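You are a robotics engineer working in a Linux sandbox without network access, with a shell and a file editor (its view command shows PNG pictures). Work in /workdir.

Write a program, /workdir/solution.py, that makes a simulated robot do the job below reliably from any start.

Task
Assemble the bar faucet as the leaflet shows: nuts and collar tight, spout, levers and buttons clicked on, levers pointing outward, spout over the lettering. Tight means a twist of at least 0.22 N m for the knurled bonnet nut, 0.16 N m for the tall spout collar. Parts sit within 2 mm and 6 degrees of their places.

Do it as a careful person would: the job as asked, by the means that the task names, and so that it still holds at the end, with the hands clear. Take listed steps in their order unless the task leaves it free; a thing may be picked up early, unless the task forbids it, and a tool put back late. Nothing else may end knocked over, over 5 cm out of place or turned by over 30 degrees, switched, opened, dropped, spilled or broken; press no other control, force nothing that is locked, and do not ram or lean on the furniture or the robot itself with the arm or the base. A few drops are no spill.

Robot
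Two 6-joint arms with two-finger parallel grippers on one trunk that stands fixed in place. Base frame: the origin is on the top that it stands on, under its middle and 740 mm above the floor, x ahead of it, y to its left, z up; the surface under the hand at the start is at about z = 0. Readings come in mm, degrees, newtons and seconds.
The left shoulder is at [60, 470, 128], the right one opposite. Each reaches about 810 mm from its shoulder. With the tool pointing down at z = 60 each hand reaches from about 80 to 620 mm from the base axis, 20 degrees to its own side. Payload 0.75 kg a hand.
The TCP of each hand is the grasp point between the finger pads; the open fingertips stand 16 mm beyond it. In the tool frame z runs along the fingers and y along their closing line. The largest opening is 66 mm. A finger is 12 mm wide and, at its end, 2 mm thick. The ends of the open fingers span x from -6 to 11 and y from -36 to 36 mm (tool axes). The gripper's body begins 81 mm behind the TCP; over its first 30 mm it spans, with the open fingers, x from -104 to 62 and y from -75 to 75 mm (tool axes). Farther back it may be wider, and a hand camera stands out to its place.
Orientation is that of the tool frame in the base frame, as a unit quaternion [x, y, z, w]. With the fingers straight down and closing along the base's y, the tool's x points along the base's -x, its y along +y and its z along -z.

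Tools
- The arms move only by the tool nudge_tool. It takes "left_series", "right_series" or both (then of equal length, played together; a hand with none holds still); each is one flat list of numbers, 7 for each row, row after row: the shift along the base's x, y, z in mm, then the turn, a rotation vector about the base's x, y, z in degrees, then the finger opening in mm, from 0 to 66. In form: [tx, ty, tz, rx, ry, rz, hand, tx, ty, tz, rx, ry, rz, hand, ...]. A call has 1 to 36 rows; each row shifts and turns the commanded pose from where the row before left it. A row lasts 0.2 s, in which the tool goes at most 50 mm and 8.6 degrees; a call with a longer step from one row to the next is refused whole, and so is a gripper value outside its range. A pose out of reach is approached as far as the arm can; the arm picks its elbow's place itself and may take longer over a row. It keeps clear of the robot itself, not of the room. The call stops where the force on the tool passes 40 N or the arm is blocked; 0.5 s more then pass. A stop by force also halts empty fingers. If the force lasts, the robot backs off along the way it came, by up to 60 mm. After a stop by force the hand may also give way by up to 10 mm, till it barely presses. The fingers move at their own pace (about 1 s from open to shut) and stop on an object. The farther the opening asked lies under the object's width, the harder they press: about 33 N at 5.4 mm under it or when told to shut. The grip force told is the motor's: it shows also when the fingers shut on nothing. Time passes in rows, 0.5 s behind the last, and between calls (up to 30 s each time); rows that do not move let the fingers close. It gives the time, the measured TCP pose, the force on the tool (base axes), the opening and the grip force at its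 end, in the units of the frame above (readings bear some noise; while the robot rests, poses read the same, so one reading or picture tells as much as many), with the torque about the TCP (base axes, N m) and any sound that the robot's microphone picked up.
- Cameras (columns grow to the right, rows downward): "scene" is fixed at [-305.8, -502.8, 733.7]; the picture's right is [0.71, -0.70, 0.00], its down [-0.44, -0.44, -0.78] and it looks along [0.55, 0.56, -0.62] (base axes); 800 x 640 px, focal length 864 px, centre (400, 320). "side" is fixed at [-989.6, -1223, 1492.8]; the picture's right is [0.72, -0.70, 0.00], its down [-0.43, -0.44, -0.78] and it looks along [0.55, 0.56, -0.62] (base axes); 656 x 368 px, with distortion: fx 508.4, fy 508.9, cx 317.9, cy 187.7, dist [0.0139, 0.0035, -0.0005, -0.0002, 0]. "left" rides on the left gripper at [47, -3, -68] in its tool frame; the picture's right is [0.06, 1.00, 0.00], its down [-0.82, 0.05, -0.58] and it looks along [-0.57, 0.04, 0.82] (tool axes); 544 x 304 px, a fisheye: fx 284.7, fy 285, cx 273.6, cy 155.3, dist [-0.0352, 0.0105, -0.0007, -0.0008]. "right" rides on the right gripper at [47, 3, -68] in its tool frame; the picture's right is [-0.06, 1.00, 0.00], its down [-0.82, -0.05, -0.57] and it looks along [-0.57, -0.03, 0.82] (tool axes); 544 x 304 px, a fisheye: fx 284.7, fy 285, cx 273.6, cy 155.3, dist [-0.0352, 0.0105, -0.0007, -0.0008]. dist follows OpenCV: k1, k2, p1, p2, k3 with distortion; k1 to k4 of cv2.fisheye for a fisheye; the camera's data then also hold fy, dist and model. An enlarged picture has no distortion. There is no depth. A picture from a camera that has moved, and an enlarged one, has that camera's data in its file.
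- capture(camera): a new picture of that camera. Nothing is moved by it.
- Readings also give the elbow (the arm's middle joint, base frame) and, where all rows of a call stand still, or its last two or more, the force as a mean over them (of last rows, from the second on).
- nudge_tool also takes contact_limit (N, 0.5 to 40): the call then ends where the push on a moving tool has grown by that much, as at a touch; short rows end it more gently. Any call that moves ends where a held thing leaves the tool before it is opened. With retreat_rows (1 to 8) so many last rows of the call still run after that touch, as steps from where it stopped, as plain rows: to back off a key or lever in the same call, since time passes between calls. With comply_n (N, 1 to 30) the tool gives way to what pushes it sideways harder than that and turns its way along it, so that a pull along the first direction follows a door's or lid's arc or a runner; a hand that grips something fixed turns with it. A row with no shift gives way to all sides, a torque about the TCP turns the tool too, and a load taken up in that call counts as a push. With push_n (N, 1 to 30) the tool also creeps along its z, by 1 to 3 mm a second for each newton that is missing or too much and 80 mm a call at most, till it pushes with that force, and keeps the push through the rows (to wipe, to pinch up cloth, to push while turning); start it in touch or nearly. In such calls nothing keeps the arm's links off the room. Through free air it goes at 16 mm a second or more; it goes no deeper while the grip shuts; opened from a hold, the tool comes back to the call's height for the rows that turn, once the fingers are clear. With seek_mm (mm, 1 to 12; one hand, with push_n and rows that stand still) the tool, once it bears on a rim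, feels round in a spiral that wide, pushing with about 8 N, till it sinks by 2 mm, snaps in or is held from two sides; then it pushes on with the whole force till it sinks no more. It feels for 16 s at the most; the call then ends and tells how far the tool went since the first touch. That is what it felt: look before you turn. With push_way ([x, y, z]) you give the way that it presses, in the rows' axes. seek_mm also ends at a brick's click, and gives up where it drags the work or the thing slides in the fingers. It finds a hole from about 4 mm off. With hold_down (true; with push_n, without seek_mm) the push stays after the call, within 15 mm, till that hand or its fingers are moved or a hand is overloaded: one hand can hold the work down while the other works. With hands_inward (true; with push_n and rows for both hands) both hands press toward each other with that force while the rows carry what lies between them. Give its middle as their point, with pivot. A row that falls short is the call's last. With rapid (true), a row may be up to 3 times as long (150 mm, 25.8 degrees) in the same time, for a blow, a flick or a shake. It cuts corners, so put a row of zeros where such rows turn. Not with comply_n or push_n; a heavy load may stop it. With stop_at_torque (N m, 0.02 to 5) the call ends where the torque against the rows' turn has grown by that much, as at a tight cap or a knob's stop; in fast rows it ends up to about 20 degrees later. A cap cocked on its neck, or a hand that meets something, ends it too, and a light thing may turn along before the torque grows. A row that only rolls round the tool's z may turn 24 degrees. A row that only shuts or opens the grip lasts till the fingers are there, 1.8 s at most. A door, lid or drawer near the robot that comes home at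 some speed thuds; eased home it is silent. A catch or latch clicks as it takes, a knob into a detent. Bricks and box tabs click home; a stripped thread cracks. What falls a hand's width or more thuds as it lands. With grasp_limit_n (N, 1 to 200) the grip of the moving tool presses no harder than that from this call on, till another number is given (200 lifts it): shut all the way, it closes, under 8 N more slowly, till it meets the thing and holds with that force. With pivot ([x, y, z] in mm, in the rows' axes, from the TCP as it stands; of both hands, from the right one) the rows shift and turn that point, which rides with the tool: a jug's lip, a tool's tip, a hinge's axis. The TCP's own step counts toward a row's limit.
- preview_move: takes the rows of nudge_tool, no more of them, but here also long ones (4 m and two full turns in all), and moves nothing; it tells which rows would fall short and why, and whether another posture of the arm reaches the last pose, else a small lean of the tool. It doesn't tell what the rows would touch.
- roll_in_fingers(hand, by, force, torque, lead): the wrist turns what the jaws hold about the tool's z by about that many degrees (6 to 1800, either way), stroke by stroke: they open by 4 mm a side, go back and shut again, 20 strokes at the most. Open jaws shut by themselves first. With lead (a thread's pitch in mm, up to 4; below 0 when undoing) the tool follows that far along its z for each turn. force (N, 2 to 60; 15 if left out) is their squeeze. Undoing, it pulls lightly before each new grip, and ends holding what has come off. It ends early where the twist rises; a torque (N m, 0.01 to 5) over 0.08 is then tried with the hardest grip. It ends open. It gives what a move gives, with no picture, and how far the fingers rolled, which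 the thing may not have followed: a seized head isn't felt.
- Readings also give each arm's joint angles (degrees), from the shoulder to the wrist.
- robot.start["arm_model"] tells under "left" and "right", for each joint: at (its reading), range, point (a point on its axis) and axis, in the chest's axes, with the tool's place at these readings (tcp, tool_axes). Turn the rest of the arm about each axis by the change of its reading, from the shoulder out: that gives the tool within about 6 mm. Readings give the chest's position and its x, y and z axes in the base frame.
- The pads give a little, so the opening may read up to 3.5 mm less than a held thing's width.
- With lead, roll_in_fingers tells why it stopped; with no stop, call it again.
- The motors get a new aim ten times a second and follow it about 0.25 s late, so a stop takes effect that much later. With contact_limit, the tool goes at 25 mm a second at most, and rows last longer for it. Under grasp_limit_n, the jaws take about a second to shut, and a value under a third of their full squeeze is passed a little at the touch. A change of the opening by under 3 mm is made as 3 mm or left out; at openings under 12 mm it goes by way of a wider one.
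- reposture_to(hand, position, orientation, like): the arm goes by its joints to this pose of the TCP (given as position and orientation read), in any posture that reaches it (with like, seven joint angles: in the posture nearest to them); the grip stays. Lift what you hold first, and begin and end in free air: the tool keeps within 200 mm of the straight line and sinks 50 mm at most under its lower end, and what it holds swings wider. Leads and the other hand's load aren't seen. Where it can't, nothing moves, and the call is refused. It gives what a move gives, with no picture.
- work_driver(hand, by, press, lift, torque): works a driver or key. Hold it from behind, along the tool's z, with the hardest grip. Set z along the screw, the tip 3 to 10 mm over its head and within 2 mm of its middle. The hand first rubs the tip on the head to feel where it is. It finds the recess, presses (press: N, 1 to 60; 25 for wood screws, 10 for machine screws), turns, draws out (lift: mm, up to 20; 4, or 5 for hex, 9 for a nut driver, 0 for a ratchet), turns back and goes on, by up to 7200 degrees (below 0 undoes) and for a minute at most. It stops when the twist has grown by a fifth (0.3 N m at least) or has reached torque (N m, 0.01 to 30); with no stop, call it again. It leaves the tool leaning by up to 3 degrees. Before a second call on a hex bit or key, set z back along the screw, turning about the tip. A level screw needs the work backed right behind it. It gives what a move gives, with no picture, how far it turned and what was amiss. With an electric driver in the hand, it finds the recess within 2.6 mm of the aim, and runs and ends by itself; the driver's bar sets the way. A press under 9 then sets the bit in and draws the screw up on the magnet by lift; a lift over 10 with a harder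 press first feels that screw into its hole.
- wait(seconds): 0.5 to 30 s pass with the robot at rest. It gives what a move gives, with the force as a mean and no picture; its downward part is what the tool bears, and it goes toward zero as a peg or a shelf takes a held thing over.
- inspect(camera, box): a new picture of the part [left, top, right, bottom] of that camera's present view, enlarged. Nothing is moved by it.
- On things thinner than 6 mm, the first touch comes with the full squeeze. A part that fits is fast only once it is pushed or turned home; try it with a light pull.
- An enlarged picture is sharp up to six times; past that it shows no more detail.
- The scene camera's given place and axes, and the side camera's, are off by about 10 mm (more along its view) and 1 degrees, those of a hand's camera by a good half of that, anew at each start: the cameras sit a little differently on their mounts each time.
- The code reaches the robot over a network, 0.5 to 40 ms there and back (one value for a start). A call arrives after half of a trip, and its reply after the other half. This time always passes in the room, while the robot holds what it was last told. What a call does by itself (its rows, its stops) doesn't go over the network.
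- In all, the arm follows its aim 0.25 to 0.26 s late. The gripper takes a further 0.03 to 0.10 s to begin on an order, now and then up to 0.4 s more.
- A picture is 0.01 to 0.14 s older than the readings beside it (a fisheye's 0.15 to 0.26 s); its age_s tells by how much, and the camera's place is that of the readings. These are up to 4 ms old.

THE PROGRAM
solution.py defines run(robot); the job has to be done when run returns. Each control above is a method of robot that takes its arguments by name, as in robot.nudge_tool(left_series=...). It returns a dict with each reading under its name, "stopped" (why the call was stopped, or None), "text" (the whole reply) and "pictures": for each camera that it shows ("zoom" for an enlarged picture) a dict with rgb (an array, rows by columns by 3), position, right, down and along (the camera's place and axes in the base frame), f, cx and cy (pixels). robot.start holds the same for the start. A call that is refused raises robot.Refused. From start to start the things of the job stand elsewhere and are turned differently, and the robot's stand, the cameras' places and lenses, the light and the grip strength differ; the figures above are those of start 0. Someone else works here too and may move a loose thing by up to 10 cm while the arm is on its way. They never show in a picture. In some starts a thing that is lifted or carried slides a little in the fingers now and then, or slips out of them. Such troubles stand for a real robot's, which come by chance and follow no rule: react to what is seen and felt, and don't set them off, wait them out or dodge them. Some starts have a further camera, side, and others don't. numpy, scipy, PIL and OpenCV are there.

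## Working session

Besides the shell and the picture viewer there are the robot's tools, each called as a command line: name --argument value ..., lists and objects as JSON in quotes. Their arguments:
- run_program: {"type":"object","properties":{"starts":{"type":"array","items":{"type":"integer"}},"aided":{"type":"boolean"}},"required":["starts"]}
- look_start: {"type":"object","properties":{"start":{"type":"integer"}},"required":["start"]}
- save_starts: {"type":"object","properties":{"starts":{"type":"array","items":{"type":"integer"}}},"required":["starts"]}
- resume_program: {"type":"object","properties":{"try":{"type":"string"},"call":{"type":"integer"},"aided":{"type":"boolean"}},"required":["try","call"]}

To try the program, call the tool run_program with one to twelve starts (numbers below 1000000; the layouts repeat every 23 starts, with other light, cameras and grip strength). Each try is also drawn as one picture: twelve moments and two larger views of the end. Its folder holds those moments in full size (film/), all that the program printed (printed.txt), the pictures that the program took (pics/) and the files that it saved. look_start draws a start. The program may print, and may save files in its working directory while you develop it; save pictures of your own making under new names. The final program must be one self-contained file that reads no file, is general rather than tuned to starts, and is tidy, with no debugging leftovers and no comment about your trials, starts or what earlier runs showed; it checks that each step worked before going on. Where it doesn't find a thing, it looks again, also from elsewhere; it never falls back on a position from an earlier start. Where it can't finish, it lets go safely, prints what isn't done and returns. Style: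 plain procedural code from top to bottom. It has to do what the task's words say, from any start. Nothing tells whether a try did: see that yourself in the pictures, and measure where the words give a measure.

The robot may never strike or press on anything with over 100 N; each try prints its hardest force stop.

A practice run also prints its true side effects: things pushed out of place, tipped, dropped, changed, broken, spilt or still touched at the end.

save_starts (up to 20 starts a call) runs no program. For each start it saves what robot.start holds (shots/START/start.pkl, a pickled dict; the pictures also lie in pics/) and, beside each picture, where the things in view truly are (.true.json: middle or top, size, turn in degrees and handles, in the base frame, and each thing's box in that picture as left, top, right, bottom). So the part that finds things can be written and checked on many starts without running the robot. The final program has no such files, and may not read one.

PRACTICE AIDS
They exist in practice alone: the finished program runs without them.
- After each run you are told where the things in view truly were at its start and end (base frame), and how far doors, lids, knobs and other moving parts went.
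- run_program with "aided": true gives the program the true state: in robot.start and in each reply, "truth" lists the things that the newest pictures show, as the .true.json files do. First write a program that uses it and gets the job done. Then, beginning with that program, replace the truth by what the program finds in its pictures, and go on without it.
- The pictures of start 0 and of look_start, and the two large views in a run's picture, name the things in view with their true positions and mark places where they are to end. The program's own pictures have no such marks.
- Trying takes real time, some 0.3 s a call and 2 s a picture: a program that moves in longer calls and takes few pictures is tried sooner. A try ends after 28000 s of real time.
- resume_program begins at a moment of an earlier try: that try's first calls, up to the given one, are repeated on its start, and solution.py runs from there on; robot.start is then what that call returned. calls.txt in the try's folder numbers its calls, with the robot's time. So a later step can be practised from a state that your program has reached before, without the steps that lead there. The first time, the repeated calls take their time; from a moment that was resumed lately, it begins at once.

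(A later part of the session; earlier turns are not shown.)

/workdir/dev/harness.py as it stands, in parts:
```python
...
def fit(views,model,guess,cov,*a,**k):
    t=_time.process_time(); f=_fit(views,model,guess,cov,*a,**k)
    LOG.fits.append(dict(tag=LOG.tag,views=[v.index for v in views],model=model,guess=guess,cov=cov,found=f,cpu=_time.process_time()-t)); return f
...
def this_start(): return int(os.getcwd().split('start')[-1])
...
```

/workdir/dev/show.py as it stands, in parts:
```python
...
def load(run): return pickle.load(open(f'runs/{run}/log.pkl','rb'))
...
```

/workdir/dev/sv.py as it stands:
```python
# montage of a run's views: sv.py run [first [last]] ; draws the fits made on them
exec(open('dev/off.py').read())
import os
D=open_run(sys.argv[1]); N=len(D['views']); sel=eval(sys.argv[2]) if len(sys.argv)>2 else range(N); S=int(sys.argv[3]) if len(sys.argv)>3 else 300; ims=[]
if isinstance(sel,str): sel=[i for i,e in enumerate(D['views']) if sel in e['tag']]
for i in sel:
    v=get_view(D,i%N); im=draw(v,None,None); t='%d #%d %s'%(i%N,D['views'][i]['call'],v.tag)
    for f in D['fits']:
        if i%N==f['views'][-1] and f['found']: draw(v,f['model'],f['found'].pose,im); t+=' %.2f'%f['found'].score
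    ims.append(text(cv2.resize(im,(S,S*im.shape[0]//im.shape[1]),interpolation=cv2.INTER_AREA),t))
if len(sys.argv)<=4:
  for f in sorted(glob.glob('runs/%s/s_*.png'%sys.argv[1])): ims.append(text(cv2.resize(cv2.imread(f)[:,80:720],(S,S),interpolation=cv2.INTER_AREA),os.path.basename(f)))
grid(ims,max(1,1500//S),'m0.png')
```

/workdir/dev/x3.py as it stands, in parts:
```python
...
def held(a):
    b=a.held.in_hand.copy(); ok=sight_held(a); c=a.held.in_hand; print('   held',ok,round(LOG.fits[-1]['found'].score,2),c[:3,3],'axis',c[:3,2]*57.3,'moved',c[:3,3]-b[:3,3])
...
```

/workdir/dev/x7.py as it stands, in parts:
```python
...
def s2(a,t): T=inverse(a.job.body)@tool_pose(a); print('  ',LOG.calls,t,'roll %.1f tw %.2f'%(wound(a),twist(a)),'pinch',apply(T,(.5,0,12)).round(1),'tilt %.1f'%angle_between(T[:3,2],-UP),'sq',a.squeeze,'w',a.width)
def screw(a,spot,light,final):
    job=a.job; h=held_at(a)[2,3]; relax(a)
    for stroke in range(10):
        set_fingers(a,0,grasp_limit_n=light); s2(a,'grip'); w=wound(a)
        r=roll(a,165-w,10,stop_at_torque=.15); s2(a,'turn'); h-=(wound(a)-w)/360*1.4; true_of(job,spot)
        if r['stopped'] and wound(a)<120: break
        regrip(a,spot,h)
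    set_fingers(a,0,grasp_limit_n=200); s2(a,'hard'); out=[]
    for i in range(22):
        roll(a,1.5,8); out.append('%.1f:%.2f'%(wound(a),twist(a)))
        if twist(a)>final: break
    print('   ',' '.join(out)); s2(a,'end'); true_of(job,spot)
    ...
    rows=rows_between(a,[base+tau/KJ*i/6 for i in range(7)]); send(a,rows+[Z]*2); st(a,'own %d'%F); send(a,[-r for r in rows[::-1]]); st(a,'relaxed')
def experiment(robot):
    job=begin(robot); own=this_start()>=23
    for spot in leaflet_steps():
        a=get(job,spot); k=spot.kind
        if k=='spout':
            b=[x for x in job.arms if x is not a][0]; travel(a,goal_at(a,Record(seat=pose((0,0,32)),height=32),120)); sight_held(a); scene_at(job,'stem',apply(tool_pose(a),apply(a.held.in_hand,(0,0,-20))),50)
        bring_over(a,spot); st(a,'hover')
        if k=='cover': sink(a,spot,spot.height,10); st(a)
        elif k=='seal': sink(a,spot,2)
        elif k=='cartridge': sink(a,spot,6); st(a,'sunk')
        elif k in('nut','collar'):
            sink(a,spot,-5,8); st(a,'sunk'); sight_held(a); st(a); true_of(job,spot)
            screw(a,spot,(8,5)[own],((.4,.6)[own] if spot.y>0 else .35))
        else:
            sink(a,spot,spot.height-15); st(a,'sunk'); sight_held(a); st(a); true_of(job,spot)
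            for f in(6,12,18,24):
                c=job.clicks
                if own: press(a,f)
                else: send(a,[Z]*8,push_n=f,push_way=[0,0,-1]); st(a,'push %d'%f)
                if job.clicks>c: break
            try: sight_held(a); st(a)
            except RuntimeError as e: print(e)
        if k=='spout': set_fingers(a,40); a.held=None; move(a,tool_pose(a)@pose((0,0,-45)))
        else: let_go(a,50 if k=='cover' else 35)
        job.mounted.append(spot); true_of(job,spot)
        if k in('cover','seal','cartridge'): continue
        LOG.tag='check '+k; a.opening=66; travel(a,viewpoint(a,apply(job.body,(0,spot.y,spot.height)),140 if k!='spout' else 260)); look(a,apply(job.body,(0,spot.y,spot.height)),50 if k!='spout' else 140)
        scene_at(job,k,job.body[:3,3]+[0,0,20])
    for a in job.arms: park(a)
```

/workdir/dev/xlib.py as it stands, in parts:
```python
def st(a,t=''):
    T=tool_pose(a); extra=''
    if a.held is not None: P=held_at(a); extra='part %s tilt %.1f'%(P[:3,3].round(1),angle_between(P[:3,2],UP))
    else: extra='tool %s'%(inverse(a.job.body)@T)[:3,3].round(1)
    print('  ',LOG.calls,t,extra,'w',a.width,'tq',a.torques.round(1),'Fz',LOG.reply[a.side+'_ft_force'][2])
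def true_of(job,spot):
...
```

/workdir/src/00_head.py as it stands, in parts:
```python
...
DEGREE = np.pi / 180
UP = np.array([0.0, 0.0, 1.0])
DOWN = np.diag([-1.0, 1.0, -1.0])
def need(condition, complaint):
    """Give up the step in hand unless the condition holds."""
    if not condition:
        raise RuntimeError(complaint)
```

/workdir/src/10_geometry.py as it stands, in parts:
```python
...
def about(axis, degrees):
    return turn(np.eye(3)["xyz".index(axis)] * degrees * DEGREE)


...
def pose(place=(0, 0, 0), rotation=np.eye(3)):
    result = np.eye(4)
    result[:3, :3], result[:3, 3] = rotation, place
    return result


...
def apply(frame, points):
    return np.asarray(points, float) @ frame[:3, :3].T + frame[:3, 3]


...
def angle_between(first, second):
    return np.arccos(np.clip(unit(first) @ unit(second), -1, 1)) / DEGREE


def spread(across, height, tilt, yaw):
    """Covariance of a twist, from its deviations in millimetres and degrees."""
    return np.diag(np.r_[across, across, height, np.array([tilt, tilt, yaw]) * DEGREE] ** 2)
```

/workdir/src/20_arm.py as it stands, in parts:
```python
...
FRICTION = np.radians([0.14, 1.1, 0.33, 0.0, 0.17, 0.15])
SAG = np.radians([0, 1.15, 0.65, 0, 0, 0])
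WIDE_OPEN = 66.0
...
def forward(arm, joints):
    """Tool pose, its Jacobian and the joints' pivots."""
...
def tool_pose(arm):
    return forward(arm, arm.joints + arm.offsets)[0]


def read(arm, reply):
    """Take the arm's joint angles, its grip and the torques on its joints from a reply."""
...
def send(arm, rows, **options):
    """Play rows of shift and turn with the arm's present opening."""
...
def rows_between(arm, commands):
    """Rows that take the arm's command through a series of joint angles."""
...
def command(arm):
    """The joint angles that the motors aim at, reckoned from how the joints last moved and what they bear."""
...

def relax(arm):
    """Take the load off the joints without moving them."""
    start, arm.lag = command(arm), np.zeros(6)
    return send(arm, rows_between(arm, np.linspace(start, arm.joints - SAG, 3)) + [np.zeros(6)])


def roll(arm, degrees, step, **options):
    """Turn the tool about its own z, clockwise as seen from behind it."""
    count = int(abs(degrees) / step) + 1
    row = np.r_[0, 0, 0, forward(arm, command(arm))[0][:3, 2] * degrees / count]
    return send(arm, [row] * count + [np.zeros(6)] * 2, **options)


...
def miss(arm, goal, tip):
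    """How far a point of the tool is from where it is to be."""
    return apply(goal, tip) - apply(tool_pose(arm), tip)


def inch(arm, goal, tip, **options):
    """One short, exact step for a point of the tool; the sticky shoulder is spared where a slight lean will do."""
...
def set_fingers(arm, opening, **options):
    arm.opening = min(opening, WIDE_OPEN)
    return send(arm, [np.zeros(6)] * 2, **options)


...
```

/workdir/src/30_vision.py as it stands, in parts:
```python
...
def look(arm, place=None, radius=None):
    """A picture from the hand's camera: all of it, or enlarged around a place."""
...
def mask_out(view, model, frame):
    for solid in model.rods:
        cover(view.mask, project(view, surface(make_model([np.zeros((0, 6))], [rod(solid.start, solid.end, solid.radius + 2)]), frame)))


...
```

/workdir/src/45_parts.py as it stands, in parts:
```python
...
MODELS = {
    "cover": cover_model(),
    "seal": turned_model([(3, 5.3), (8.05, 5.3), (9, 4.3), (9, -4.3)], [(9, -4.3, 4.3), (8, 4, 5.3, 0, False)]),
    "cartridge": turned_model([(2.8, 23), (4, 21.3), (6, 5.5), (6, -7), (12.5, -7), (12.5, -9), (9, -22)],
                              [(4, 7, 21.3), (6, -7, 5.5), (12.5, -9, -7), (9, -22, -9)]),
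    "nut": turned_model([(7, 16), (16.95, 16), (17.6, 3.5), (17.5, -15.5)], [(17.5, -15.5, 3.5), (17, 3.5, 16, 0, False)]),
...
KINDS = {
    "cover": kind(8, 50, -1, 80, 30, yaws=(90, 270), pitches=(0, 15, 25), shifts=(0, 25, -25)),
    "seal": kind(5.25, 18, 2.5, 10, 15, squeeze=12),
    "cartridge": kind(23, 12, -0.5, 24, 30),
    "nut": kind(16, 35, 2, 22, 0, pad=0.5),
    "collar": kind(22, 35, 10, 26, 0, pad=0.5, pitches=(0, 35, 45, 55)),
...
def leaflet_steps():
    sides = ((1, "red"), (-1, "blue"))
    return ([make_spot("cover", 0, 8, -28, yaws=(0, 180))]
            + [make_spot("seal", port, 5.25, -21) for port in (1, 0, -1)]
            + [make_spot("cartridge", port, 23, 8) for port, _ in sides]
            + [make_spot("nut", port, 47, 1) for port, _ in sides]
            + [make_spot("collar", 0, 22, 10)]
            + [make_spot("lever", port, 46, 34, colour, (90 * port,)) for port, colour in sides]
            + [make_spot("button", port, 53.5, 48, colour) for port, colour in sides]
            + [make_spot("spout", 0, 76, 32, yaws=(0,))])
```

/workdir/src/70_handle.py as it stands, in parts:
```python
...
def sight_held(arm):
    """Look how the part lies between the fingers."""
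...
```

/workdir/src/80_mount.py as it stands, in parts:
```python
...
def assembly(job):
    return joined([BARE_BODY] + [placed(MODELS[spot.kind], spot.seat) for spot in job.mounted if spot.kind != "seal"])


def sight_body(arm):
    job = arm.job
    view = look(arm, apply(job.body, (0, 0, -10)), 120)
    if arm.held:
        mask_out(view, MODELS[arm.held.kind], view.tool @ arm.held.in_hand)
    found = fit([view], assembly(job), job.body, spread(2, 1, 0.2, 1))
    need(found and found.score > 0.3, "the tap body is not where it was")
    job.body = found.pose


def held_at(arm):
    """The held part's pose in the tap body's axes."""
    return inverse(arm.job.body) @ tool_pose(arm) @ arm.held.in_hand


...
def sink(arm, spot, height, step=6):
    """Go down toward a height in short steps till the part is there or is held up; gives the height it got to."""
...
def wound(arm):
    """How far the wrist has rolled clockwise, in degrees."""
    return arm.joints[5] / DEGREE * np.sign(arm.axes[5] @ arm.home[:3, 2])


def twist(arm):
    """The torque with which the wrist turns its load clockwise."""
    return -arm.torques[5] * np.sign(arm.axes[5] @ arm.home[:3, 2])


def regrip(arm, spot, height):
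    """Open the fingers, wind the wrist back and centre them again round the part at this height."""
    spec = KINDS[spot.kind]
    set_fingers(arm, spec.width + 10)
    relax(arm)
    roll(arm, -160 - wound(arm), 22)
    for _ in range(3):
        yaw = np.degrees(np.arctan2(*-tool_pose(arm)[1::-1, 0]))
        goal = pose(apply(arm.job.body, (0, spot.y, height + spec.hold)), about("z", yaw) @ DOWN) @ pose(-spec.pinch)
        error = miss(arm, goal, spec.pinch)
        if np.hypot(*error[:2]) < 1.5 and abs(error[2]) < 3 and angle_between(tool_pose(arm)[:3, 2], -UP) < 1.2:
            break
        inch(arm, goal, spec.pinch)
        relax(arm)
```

```bash
cd /workdir
python - <<'E'
p='src/20_arm.py'; s=open(p).read()
a=s.index('def relax'); b=s.index('def roll')
s=s[:a]+'''def bear_down(arm, force):
    """Set the motors' aims so that the fingertips press straight down with this force; none takes the load off."""
    tool, jacobian, _ = forward(arm, arm.joints + arm.offsets)
    torques = -force / 1000 * (jacobian[2] + np.cross(jacobian[3:].T, 12 * tool[:3, 2])[:, 2])
    start, arm.lag = command(arm), torques / STIFFNESS + np.clip(torques / 0.5, -1, 1) * FRICTION
    return send(arm, rows_between(arm, np.linspace(start, arm.joints + arm.lag - SAG, 5)) + [np.zeros(6)] * 2)


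'''+s[b:]
s=s.replace("SAG = np","STIFFNESS = np.array([0.8, 4.3, 4.0, 0.2, 0.63, 0.2]) / DEGREE\nSAG = np")
open(p,'w').write(s)
p='src/80_mount.py'; s=open(p).read()
a=s.index('def sight_body'); b=s.index('def held_at')
s=s[:a]+'''def sight_body(arm):
    job = arm.job
    view = look(arm, apply(job.body, (0, 0, -10)), 120)
    if arm.held:
        mask_out(view, MODELS[arm.held.kind], view.tool @ arm.held.in_hand)
    for doubt in (spread(2, 1, 0.2, 1), spread(10, 1, 0.2, 4)):
        found = fit([view], assembly(job), job.body, doubt)
        if found and found.score > 0.38:
            job.body = found.pose
            return
    need(False, "the tap body is not where it was")


'''+s[b:]
a=s.index('def regrip')
s=s[:a]+'''def regrip(arm, spot):
    """Open the fingers, wind the wrist back and take hold of the part on its spot again."""
    spec = KINDS[spot.kind]
    set_fingers(arm, spec.width + 13)
    arm.held = None
    roll(arm, -160 - wound(arm), 22)
    sight_body(arm)
    for _ in range(4):
        yaw = np.degrees(np.arctan2(*-tool_pose(arm)[1::-1, 0]))
        goal = pose(apply(arm.job.body @ spot.seat, (0, 0, spec.hold)), about("z", yaw) @ DOWN) @ pose(-spec.pinch)
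        error = miss(arm, goal, spec.pinch)
        if np.hypot(*error[:2]) < 1 and abs(error[2]) < 3 and angle_between(tool_pose(arm)[:3, 2], -UP) < 1.2:
            break
        inch(arm, goal, spec.pinch)
    set_fingers(arm, 0, grasp_limit_n=200)
    need(abs(arm.width - spec.width + 1) < 3, f"the fingers missed the {spot.kind}")
'''
open(p,'w').write(s)
p='src/45_parts.py'; s=open(p).read()
s=s.replace('port, 47, 1)','port, 47, -2)'); open(p,'w').write(s)
p='/workdir/dev/x7.py'; s=open(p).read()
a=s.index('def screw'); b=s.index('def experiment')
s=s[:a]+'''def screw(a,spot,lean,final,free):
    job=a.job; spot.seat[2,3]=held_at(a)[2,3]; job.mounted.append(spot); done=0; stop=False
    for stroke in range(8):
        regrip(a,spot); bear_down(a,lean); s2(a,'grip'); w=wound(a); out=[]
        fast=min(165-w,free-done)
        if fast>0: r=roll(a,fast,12,stop_at_torque=.2); s2(a,'turn')
        while wound(a)<140 and not stop:
            r=roll(a,145-wound(a),3,stop_at_torque=.1); s2(a,'slow %d'%(done+wound(a)-w))
            if r['stopped']:
                true_of(job,spot); bear_down(a,lean)
                for i in range(14):
                    roll(a,1.5,8); out.append('%.1f:%.2f'%(wound(a),twist(a)))
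                    if twist(a)>final: break
                print('   ',' '.join(out)); s2(a,'end'); stop=True; true_of(job,spot); roll(a,-1,8)
        done+=wound(a)-w; spot.seat[2,3]-=(wound(a)-w)/360*1.5; bear_down(a,0); true_of(job,spot)
        if stop: break
    job.mounted.pop(); spot.height=spot.seat[2,3]
def press(a,F): bear_down(a,F); st(a,'own %d'%F)
'''+s[b:]
s=s.replace("sink(a,spot,-5,8); st(a,'sunk'); sight_held(a); st(a); true_of(job,spot)","sink(a,spot,2 if k=='nut' else 0,8); st(a,'sunk'); true_of(job,spot)")
s=s.replace("screw(a,spot,(8,5)[own],((.4,.6)[own] if spot.y>0 else .35))","screw(a,spot,(10,6)[own],((.4,.6)[own] if spot.y>0 else .35),1040 if k=='nut' else 500)")
s=s.replace("own=this_start()>=23","own=this_start()%2")
s=s.replace("            try: sight_held(a); st(a)","            if own: bear_down(a,0); st(a,'relaxed')\n            try: sight_held(a); st(a)")
open(p,'w').write(s)
E
./mk "dev/xlib.py dev/x7.py"
```

```text
(no output)
```

run_program --starts '[0,25]' --aided true

```text
start 0: the program ran to its end; ended at 1009 s after 712 calls; force stops 2, the hardest at 40 N; side effects: tap spout is still touched; picture: runs/027_start0/film.png
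truly, at the start (base frame, mm): brass tap body middle [248.0, 7.0, 36.0], turned -88.0 degrees; chrome deck cover middle [385.0, 316.0, 18.0], turned 154.0 degrees; seat seal middle [196.0, 168.0, 15.0], turned 162.0 degrees; seat seal middle [324.0, 412.0, 5.0], turned 70.0 degrees; seat seal middle [429.0, 202.0, 5.0], turned 35.0 degrees; valve cartridge middle [263.0, 320.0, 33.0], turned -92.0 degrees; valve cartridge middle [151.0, -26.0, 23.0], turned 173.0 degrees; knurled bonnet nut middle [394.0, 91.0, 16.0], turned -113.0 degrees; knurled bonnet nut middle [290.0, -369.0, 21.0], turned 11.0 degrees; tall spout collar middle [325.0, -207.0, 28.0], turned 54.0 degrees; red banded lever middle [260.0, -202.0, 24.0], turned -90.0 degrees; blue banded lever middle [193.0, -230.0, 24.0], turned -5.0 degrees; index button middle [380.0, -165.0, 16.0], turned -90.0 degrees; index button middle [380.0, -225.0, 16.0], turned -90.0 degrees; gooseneck spout middle [325.0, -310.0, 100.0], turned -90.0 degrees; spout parts board middle [285.0, -240.0, 27.0], turned -90.0 degrees
truly, at the end (base frame, mm): brass tap body middle [247.0, 8.0, 36.0], turned -87.0 degrees; chrome deck cover middle [247.0, 8.0, 44.0], turned 93.0 degrees; seat seal middle [245.0, 59.0, 51.0], turned 153.0 degrees; seat seal middle [250.0, -42.0, 51.0], turned 2.0 degrees; valve cartridge middle [245.0, 59.0, 80.0], turned -132.0 degrees; valve cartridge middle [249.0, -43.0, 80.0], turned -130.0 degrees; knurled bonnet nut middle [244.0, 59.0, 70.0], turned -158.0 degrees; knurled bonnet nut middle [249.0, -42.0, 70.0], turned 166.0 degrees; tall spout collar middle [247.0, 8.0, 76.0], turned -89.0 degrees; red banded lever middle [242.0, 84.0, 101.0], turned -85.0 degrees; blue banded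 lever middle [249.0, -67.0, 101.0], turned -91.0 degrees; index button middle [245.0, 59.0, 117.0], turned -117.0 degrees; index button middle [250.0, -42.0, 117.0], turned -72.0 degrees; gooseneck spout middle [217.0, -23.0, 211.0], turned -45.0 degrees; valve parts board middle [272.0, 274.0, 5.0], turned -92.0 degrees; spout parts board middle [288.0, -239.0, 27.0], turned -90.0 degrees
   639 push 12 part [ 0.3 50.6 45.5] tilt 0.8 w 14.5 tq [-0.2 -6.4 -4.6  0.1  0.9 -0.1] Fz 18.0
   640 push 18 part [ 0.3 50.6 45.6] tilt 1.6 w 14.5 tq [ -0.5 -10.5  -6.2   0.1   1.   -0.1] Fz 24.9
   641 push 24 part [ 0.4 50.6 45.7] tilt 2.1 w 14.5 tq [ -0.9 -13.8  -7.9   0.3   1.2  -0. ] Fz 31.9
   642  part [ 0.4 50.3 45. ] tilt 1.3 w 14.5 tq [ -0.9 -13.8  -7.9   0.3   1.2  -0. ] Fz 31.9
   TRUE the red button at the hot port ['[ 0.7 51.  45. ] yaw -117 tilt 0'] body [247.   8.] 3
the blue button at the cold port right in hand [ 3.54 -0.04 14.74] [ 0.01 -0.   -1.  ]
   669 hover part [ -0.2 -50.8  58.2] tilt 0.7 w 14.5 tq [ 0.2 -1.5 -1.5 -0.1  0.4  0. ] Fz 5.8
   673 sunk part [  1.1 -49.8  45.8] tilt 0.5 w 14.5 tq [ 0.4 -4.5 -4.2  0.1  0.5 -0.1] Fz 14.6
   674  part [  1.2 -49.8  45.9] tilt 1.3 w 14.5 tq [ 0.4 -4.5 -4.2  0.1  0.5 -0.1] Fz 14.6
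   TRUE the blue button at the cold port ['[ -0.6 -50.   46. ] yaw -72 tilt 1'] body [247.   8.] 3
   676 push 6 part [  1.2 -49.6  45.9] tilt 1.4 w 14.5 tq [ 0.1 -3.8 -1.7 -0.   0.1  0.1] Fz 6.5
   677 push 12 part [  1.3 -49.7  45.9] tilt 2.0 w 14.5 tq [ 0.8 -6.5 -4.7  0.1  0.6  0. ] Fz 17.0
   678 push 18 part [  1.5 -49.6  46. ] tilt 2.7 w 14.5 tq [  0.3 -10.3  -6.8   0.2   0.7  -0. ] Fz 24.7
   #679 put button heard: snap
   679 push 24 part [  1.4 -49.6  45.2] tilt 3.3 w 14.5 tq [  0.3 -14.1  -8.8   0.3   0.8  -0. ] Fz 32.1
   680  part [  1.5 -49.6  44.8] tilt 1.4 w 14.5 tq [  0.3 -14.1  -8.8   0.3   0.8  -0. ] Fz 32.1
   TRUE the blue button at the cold port ['[  0.4 -50.1  45. ] yaw -72 tilt 0'] body [247.   8.] 3
   #703 get spout stopped in row 5 (right hand): the force on the tool passed its limit at 40 N (the readings are from after the stop)
the spout at the middle port right in hand [50.31  1.66 62.67] [-0.73 -0.03 -0.69]
Traceback (most recent call last):
  File "solution.py", line 1236, in run
    try: (globals().get('experiment') or _run)(_spy(robot))
         ~~~~~~~~~~~~~~~~~~~~~~~~~~~~~~~~~~~~~^^^^^^^^^^^^^
  File "solution.py", line 1352, in experiment
    bring_over(a,spot); st(a,'hover')
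    ~~~~~~~~~~^^^^^^^^
  File "solution.py", line 1152, in bring_over
    sight_body(arm)
    ~~~~~~~~~~^^^^^
  File "solution.py", line 1129, in sight_body
    need(False, "the tap body is not where it was")
    ~~~~^^^^^^^^^^^^^^^^^^^^^^^^^^^^^^^^^^^^^^^^^^^
  File "solution.py", line 23, in need
    raise RuntimeError(complaint)
RuntimeError: the tap body is not where it was

calls 712 real 967 cpu 61

start 25: the program ran to its end; ended at 74 s after 62 calls; force stops 0; side effects: tap cover is still touched; picture: runs/027_start25/film.png
truly, at the start (base frame, mm): brass tap body middle [275.0, -40.0, 36.0], turned -90.0 degrees; chrome deck cover middle [112.0, 312.0, 8.0], turned -114.0 degrees; seat seal middle [173.0, 56.0, 5.0], turned -58.0 degrees; seat seal middle [366.0, 9.0, 5.0], turned -154.0 degrees; seat seal middle [205.0, 381.0, 5.0], turned -103.0 degrees; valve cartridge middle [275.0, 255.0, 33.0], turned -90.0 degrees; valve cartridge middle [365.0, 79.0, 23.0], turned 113.0 degrees; knurled bonnet nut middle [409.0, -87.0, 16.0], turned -84.0 degrees; knurled bonnet nut middle [230.0, -431.0, 16.0], turned -109.0 degrees; tall spout collar middle [66.0, -298.0, 18.0], turned -33.0 degrees; red banded lever middle [260.0, -252.0, 24.0], turned -90.0 degrees; blue banded lever middle [97.0, -197.0, 14.0], turned -142.0 degrees; index button middle [380.0, -215.0, 16.0], turned -90.0 degrees; index button middle [380.0, -275.0, 16.0], turned -90.0 degrees; gooseneck spout middle [325.0, -360.0, 100.0], turned -90.0 degrees; leaflet middle [559.0, -33.0, 133.0], turned -91.0 degrees
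truly, at the end (base frame, mm): brass tap body middle [275.0, -40.0, 36.0], turned -90.0 degrees; chrome deck cover middle [112.0, 310.0, 44.0], turned -115.0 degrees; seat seal middle [173.0, 56.0, 5.0], turned -58.0 degrees; seat seal middle [366.0, 9.0, 5.0], turned -154.0 degrees; seat seal middle [205.0, 381.0, 5.0], turned -103.0 degrees; valve cartridge middle [275.0, 255.0, 33.0], turned -90.0 degrees; valve cartridge middle [365.0, 79.0, 23.0], turned 113.0 degrees; knurled bonnet nut middle [409.0, -87.0, 16.0], turned -84.0 degrees; knurled bonnet nut middle [230.0, -431.0, 16.0], turned -109.0 degrees; tall spout collar middle [66.0, -298.0, 18.0], turned -33.0 degrees; red banded lever middle [260.0, -252.0, 24.0], turned -90.0 degrees; blue banded lever middle [97.0, -197.0, 14.0], turned -142.0 degrees; index button middle [380.0, -215.0, 16.0], turned -90.0 degrees; index button middle [380.0, -275.0, 16.0], turned -90.0 degrees; gooseneck spout middle [325.0, -360.0, 100.0], turned -90.0 degrees; valve parts board middle [285.0, 210.0, 5.0], turned -90.0 degrees
shifts [array([1.04, 1.45, 0.  ]), array([-2.13, -1.45,  0.  ])]
STATE cal call 48
the cover at the middle port left in hand [2.94 0.13 9.83] [ 0.45 -0.01 -0.89]
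Traceback (most recent call last):
  File "solution.py", line 1236, in run
    try: (globals().get('experiment') or _run)(_spy(robot))
         ~~~~~~~~~~~~~~~~~~~~~~~~~~~~~~~~~~~~~^^^^^^^^^^^^^
  File "solution.py", line 1352, in experiment
    bring_over(a,spot); st(a,'hover')
    ~~~~~~~~~~^^^^^^^^
  File "solution.py", line 1148, in bring_over
    need(cost < np.inf, f"there is no room to mount the {spot.kind}")
    ~~~~^^^^^^^^^^^^^^^^^^^^^^^^^^^^^^^^^^^^^^^^^^^^^^^^^^^^^^^^^^^^^
  File "solution.py", line 23, in need
    raise RuntimeError(complaint)
RuntimeError: there is no room to mount the cover

calls 62 real 68 cpu 6
```

```bash
cd /workdir; awk '/nut at the hot port/{f=1} f' runs/027_start0/printed.txt | grep -v "^Trace\|^  File\|^    ~" | cut -c1-190 | sed 's/the nut at the //; s/the collar at the //; s/ tilt 0.\]/]/' | head -128
```

```text
hot port left in hand [ 2.02 -0.23 13.56] [ 0. -0. -1.]
   229 hover part [ 0.  50.7 50.4] tilt 0.2 w 34.2 tq [ 0.4 -1.8 -1.8 -0.2  0.4 -0.1] Fz 6.8
   235 sunk part [-0.4 51.3  2.9] tilt 0.2 w 34.2 tq [ 0.6 -2.  -1.5  0.1  0.5 -0.1] Fz 6.3
   TRUE hot port ['[ 0.6 50.   2. ] yaw -132] body [248.   8.] 3
   243 grip roll -160.1 tw -0.04 pinch [ 0.9 50.9  5.6] tilt 1.0 sq 33.0 w 33.2
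   244 turn roll 164.7 tw 0.05 pinch [ 1.  50.8  4.3] tilt 1.0 sq 33.1 w 33.2
   TRUE hot port ['[ 0.7 51.   1. ] yaw -97] body [247.   8.] 3
   252 grip roll -159.6 tw 0.04 pinch [ 0.7 50.5  2.2] tilt 0.8 sq 33.0 w 33.5
   253 turn roll 164.8 tw 0.09 pinch [ 1.  50.6 -0.6] tilt 0.7 sq 33.3 w 33.2
   TRUE hot port ['[ 0.6 50.   0. ] yaw -65] body [247.   9.] 3
   264 grip roll -159.7 tw 0.01 pinch [ 0.5 51.3  1.7] tilt 1.0 sq 33.5 w 34.2
   265 turn roll 164.5 tw 0.05 pinch [ 0.6 51.3  0. ] tilt 0.5 sq 33.2 w 34.2
   TRUE hot port ['[-0.3 51.1 -1. ] yaw -18] body [247.   9.] 3
   273 grip roll -160.0 tw -0.01 pinch [ 0.6 50.3  3.2] tilt 0.6 sq 32.6 w 33.5
   274 turn roll -93.5 tw 0.07 pinch [-0.7 51.   2.7] tilt 0.9 sq 33.1 w 33.3
   #275 put nut stopped in row 26 (left hand): the torque grew by the amount asked
   275 slow 1112 roll -20.4 tw -0.17 pinch [-0.2 52.3  1.9] tilt 0.6 sq 32.9 w 33.2
   TRUE hot port ['[-0.3 51.1 -2. ] yaw -153] body [247.   9.] 3
    -20.4:0.21 -19.3:0.20 -17.7:0.26 -16.3:0.32 -14.9:0.31 -13.5:0.34 -12.4:0.43
   284 end roll -12.4 tw 0.43 pinch [-0.3 52.3  1. ] tilt 0.5 sq 33.1 w 33.2
   TRUE hot port ['[-0.3 51.1 -2. ] yaw -158] body [247.   9.] 3
   TRUE hot port ['[-0.3 51.1 -2. ] yaw -158] body [247.   9.] 3
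   TRUE hot port ['[-0.3 51.1 -2. ] yaw -158] body [247.   9.] 3
cold port right in hand [ 2.11  0.04 14.04] [-0.01 -0.01 -1.  ]
   318 hover part [ -0.1 -51.2  48.8] tilt 0.2 w 33.7 tq [-0.7 -1.5 -1.9 -0.1  0.4 -0. ] Fz 6.7
   324 sunk part [  0.4 -50.7   2.8] tilt 0.1 w 33.5 tq [-0.2 -2.9 -2.8  0.   0.3 -0. ] Fz 9.0
   TRUE cold port ['[  0.3 -51.1   2. ] yaw -166] body [247.   9.] 3
   332 grip roll -160.7 tw -0.02 pinch [  0.1 -50.2   6.4] tilt 0.7 sq 33.1 w 34.2
   333 turn roll 164.8 tw 0.02 pinch [  0.6 -50.6   4.5] tilt 1.1 sq 32.8 w 34.2
   TRUE cold port ['[ -0.7 -51.    1. ] yaw -133] body [247.   9.] 3
   340 grip roll -159.8 tw -0.06 pinch [  0.4 -50.3   4.4] tilt 1.0 sq 33.4 w 34.2
   341 turn roll 164.4 tw 0.04 pinch [  0.6 -50.3   2.3] tilt 1.2 sq 33.5 w 34.2
   TRUE cold port ['[ -0.7 -51.    0. ] yaw -96] body [247.   9.] 3
   352 grip roll -158.9 tw -0.06 pinch [  1.  -49.8   2.6] tilt 0.3 sq 33.0 w 33.3
   353 turn roll 164.6 tw 0.03 pinch [  0.4 -49.8   0.9] tilt 0.5 sq 33.3 w 33.3
   TRUE cold port ['[  0.3 -51.1  -1. ] yaw -58] body [247.   9.] 3
   362 grip roll -160.4 tw -0.02 pinch [  0.2 -50.6   2.7] tilt 0.9 sq 33.0 w 33.3
   363 turn roll -93.3 tw 0.05 pinch [  0.2 -50.    2.4] tilt 0.5 sq 33.1 w 33.2
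   #364 put nut stopped in row 23 (right hand): the torque grew by the amount asked
   364 slow 1105 roll -27.9 tw -0.15 pinch [  0.5 -49.6   1.7] tilt 0.7 sq 33.5 w 33.2
   TRUE cold port ['[  0.3 -51.1  -2. ] yaw 169] body [247.   9.] 3
    -28.0:0.17 -26.9:0.34 -25.4:0.36
   369 end roll -25.4 tw 0.36 pinch [  0.5 -49.8   1.9] tilt 0.8 sq 32.9 w 33.2
   TRUE cold port ['[  0.3 -51.1  -2. ] yaw 166] body [247.   9.] 3
   TRUE cold port ['[ -0.6 -50.   -2. ] yaw 166] body [247.   8.] 3
   TRUE cold port ['[ -0.6 -50.   -2. ] yaw 166] body [247.   8.] 3
collar [0.13 0.27 0.27 0.09 0.34 0.16 0.14 0.46 0.46 0.13 0.36 0.16]
middle port left in hand [ 0.44 -0.12 20.72] [ 0.   -0.01 -1.  ]
   446 hover part [ 0.3 -0.6 25.3] tilt 0.1 w 34.2 tq [-0.2 -1.5  2.   0.1 -0.4  0. ] Fz -5.3
   450 sunk part [ 0.1 -0.3  9.6] tilt 0.7 w 34.0 tq [ 0.3 -6.  -2.4 -0.1  0.6  0. ] Fz 11.3
   TRUE middle port ['[0. 0. 9.] yaw -99] body [247.   8.] 3
   460 grip roll -160.5 tw 0.09 pinch [ 0.8 -1.  20.5] tilt 0.1 sq 33.2 w 33.2
   461 turn roll 164.8 tw 0.10 pinch [ 1.2 -0.5 18.7] tilt 0.2 sq 33.3 w 33.2
   TRUE middle port ['[0. 0. 7.] yaw -66] body [247.   8.] 3
   470 grip roll -159.8 tw -0.06 pinch [ 0.5 -0.3 19.3] tilt 0.3 sq 33.6 w 33.7
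   471 turn roll 14.3 tw 0.07 pinch [ 0.4  2.  17.4] tilt 0.4 sq 32.7 w 33.3
   473 slow 630 roll 145.0 tw 0.06 pinch [ 1.9 -0.2 16.5] tilt 0.5 sq 32.9 w 33.2
   TRUE middle port ['[0. 0. 6.] yaw -15] body [247.   8.] 3
   480 grip roll -160.1 tw 0.01 pinch [ 0.7 -0.2 19.2] tilt 0.7 sq 32.9 w 33.2
   483 slow 934 roll 144.5 tw 0.02 pinch [ 1.2  0.1 16.7] tilt 1.2 sq 33.0 w 33.2
   TRUE middle port ['[0. 0. 5.] yaw 40] body [247.   8.] 3
   491 grip roll -159.4 tw -0.01 pinch [ 0.6 -0.3 17.8] tilt 0.9 sq 32.7 w 33.2
   #493 put collar stopped in row 9 (left hand): the torque grew by the amount asked
   493 slow 1065 roll -28.9 tw -0.20 pinch [ 0.5  0.8 16.6] tilt 2.4 sq 32.9 w 33.2
   TRUE middle port ['[0. 0. 4.] yaw -86] body [247.   8.] 3
    -28.9:0.10 -27.9:0.28 -26.4:0.27 -25.1:0.37
   499 end roll -25.1 tw 0.37 pinch [ 0.2  0.9 16.4] tilt 2.4 sq 33.2 w 33.2
   TRUE middle port ['[0. 0. 4.] yaw -89] body [247.   8.] 3
   TRUE middle port ['[0. 0. 4.] yaw -89] body [247.   8.] 3
   TRUE middle port ['[0. 0. 4.] yaw -89] body [247.   8.] 3
the red lever at the hot port right in hand [ 2.62  0.03 11.96] [-0.26  0.01 -0.96]
   531 hover part [ 0.3 50.8 50.2] tilt 0.4 w 26.9 tq [-0.5  0.8 -1.6 -0.1  0.4  0. ] Fz 5.4
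   537 sunk part [ 1.  51.1 30.7] tilt 0.6 w 26.9 tq [ 0.  -4.9  0.8 -0.1 -0.4  0. ] Fz -0.3
   538  part [ 0.7 50.7 31.1] tilt 2.1 w 26.9 tq [ 0.  -4.9  0.8 -0.1 -0.4  0. ] Fz -0.3
   TRUE the red lever at the hot port ['[-0.  76.1 30. ] yaw -87 tilt 1'] body [247.   8.] 3
   540 push 6 part [ 1.1 51.1 30.4] tilt 2.0 w 26.9 tq [-0.2 -6.1 -1.8 -0.1 -0.4 -0. ] Fz 6.4
   #541 put lever heard: snap
   541 push 12 part [ 1.7 51.5 28.9] tilt 1.7 w 26.9 tq [ -0.3 -10.1  -5.3   0.1   0.5   0.1] Fz 19.8
   542 push 18 part [ 2.4 52.8 27. ] tilt 1.2 w 26.9 tq [  0.  -10.6  -6.5   0.1   0.5   0.1] Fz 22.8
   543 push 24 part [ 3.3 53.5 24.7] tilt 1.2 w 26.5 tq [ -0.4 -14.   -8.    0.2   0.6   0.1] Fz 28.8
   544  part [ 1.  50.6 30. ] tilt 2.6 w 26.5 tq [ -0.4 -14.   -8.    0.2   0.6   0.1] Fz 28.8
   TRUE the red lever at the hot port ['[-1.  76.2 29. ] yaw -85] body [247.   8.] 3
the blue lever at the cold port right in hand [ 3.03  0.05 12.12] [-0. -0. -1.]
   573 hover part [  0.1 -50.5  44.1] tilt 0.7 w 26.9 tq [ 0.4 -1.6  2.6 -0.  -0.3  0. ] Fz -6.3
   578 sunk part [  0.4 -50.7  31. ] tilt 0.6 w 26.9 tq [-0.8 -5.2 -4.2  0.1  0.6 -0.2] Fz 15.0
   579  part [  0.5 -50.9  31.1] tilt 0.4 w 26.9 tq [-0.8 -5.2 -4.2  0.1  0.6 -0.2] Fz 15.0
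   TRUE the blue lever at the cold port ['[ -0.9 -75.1  30. ] yaw -88] body [247.   8.] 3
   581 push 6 part [  0.4 -50.9  31.1] tilt 0.5 w 26.9 tq [-1.  -5.7 -4.   0.1  0.6 -0. ] Fz 14.7
   582 push 12 part [  0.6 -50.8  31. ] tilt 0.8 w 26.9 tq [-0.7 -7.3 -4.8  0.2  0.6 -0.1] Fz 17.7
   583 push 18 part [  1.9 -48.1  27.2] tilt 1.9 w 26.9 tq [-0.5 -9.  -6.   0.2  0.5 -0.1] Fz 21.4
   584 push 24 part [  3.1 -44.5  19.6] tilt 3.5 w 26.4 tq [ -0.4 -11.1  -7.    0.1   0.5   0. ] Fz 25.3
   585  part [  2.1 -47.4  18.7] tilt 6.4 w 26.4 tq [ -0.4 -11.1  -7.    0.1   0.5   0. ] Fz 25.3
   #586 put lever stopped in row 1 (right hand): the force on the tool passed its limit at 40 N (the readings are from after the stop)
   TRUE the blue lever at the cold port ['[ -2. -76.  31.] yaw -91] body [247.   8.] 3
the red button at the hot port left in hand [ 1.43 -0.28 13.91] [ 0.02  0.01 -1.  ]
   631 hover part [ 0.  50.2 56.7] tilt 0.2 w 14.5 tq [ 0.1 -2.2 -1.8 -0.   0.4  0. ] Fz 7.0
   635 sunk part [ 0.5 50.3 44.9] tilt 0.7 w 14.5 tq [-0.7 -5.9 -4.4  0.   0.9 -0. ] Fz 17.0
   636  part [ 0.4 50.6 45.5] tilt 0.2 w 14.5 tq [-0.7 -5.9 -4.4  0.   0.9 -0. ] Fz 17.0
   TRUE the red button at the hot port ['[ 0.7 51.  46. ] yaw -117] body [247.   8.] 3
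   638 push 6 part [ 0.4 50.7 45.6] tilt 0.4 w 14.5 tq [-0.4 -5.5 -4.3  0.1  0.8 -0. ] Fz 16.3
   639 push 12 part [ 0.3 50.6 45.5] tilt 0.8 w 14.5 tq [-0.2 -6.4 -4.6  0.1  0.9 -0.1] Fz 18.0
   640 push 18 part [ 0.3 50.6 45.6] tilt 1.6 w 14.5 tq [ -0.5 -10.5  -6.2   0.1   1.   -0.1] Fz 24.9
   641 push 24 part [ 0.4 50.6 45.7] tilt 2.1 w 14.5 tq [ -0.9 -13.8  -7.9   0.3   1.2  -0. ] Fz 31.9
   642  part [ 0.4 50.3 45. ] tilt 1.3 w 14.5 tq [ -0.9 -13.8  -7.9   0.3   1.2  -0. ] Fz 31.9
   TRUE the red button at the hot port ['[ 0.7 51.  45. ] yaw -117] body [247.   8.] 3
the blue button at the cold port right in hand [ 3.54 -0.04 14.74] [ 0.01 -0.   -1.  ]
   669 hover part [ -0.2 -50.8  58.2] tilt 0.7 w 14.5 tq [ 0.2 -1.5 -1.5 -0.1  0.4  0. ] Fz 5.8
   673 sunk part [  1.1 -49.8  45.8] tilt 0.5 w 14.5 tq [ 0.4 -4.5 -4.2  0.1  0.5 -0.1] Fz 14.6
   674  part [  1.2 -49.8  45.9] tilt 1.3 w 14.5 tq [ 0.4 -4.5 -4.2  0.1  0.5 -0.1] Fz 14.6
   TRUE the blue button at the cold port ['[ -0.6 -50.   46. ] yaw -72 tilt 1'] body [247.   8.] 3
   676 push 6 part [  1.2 -49.6  45.9] tilt 1.4 w 14.5 tq [ 0.1 -3.8 -1.7 -0.   0.1  0.1] Fz 6.5
   677 push 12 part [  1.3 -49.7  45.9] tilt 2.0 w 14.5 tq [ 0.8 -6.5 -4.7  0.1  0.6  0. ] Fz 17.0
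   678 push 18 part [  1.5 -49.6  46. ] tilt 2.7 w 14.5 tq [  0.3 -10.3  -6.8   0.2   0.7  -0. ] Fz 24.7
   #679 put button heard: snap
   679 push 24 part [  1.4 -49.6  45.2] tilt 3.3 w 14.5 tq [  0.3 -14.1  -8.8   0.3   0.8  -0. ] Fz 32.1
   680  part [  1.5 -49.6  44.8] tilt 1.4 w 14.5 tq [  0.3 -14.1  -8.8   0.3   0.8  -0. ] Fz 32.1
   TRUE the blue button at the cold port ['[  0.4 -50.1  45. ] yaw -72] body [247.   8.] 3
   #703 get spout stopped in row 5 (right hand): the force on the tool passed its limit at 40 N (the readings are from after the stop)
the spout at the middle port right in hand [50.31  1.66 62.67] [-0.73 -0.03 -0.69]
    try: (globals().get('experiment') or _run)(_spy(robot))
         ~~~~~~~~~~~~~~~~~~~~~~~~~~~~~~~~~~~~~^^^^^^^^^^^^^
    bring_over(a,spot); st(a,'hover')
    sight_body(arm)
    need(False, "the tap body is not where it was")
    raise RuntimeError(complaint)
RuntimeError: the tap body is not where it was

calls 712 real 967 cpu 61
```

```bash
cd /workdir; python - <<'E'
import pickle
D=pickle.load(open('runs/027_start0/log.pkl','rb')); print([(i,v['call'],v['tag']) for i,v in enumerate(D['views']) if 'check' in v['tag'] or 'spout' in v['tag']]); print(len(D['views']))
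E
python dev/sv.py 027_start0 "[i for i,e in enumerate(D['views']) if 'check' in e['tag'] or 'spout' in e['tag']]" 300
```

```text
[(76, 293, 'check nut'), (87, 378, 'check nut'), (109, 508, 'check collar'), (118, 549, 'check lever'), (127, 590, 'check lever'), (141, 647, 'check button'), (150, 685, 'check button'), (151, 688, 'get spout'), (152, 690, 'get spout'), (153, 701, 'get spout'), (154, 706, 'get spout'), (155, 708, 'put spout'), (156, 711, 'put spout'), (157, 712, 'put spout')]
158
```

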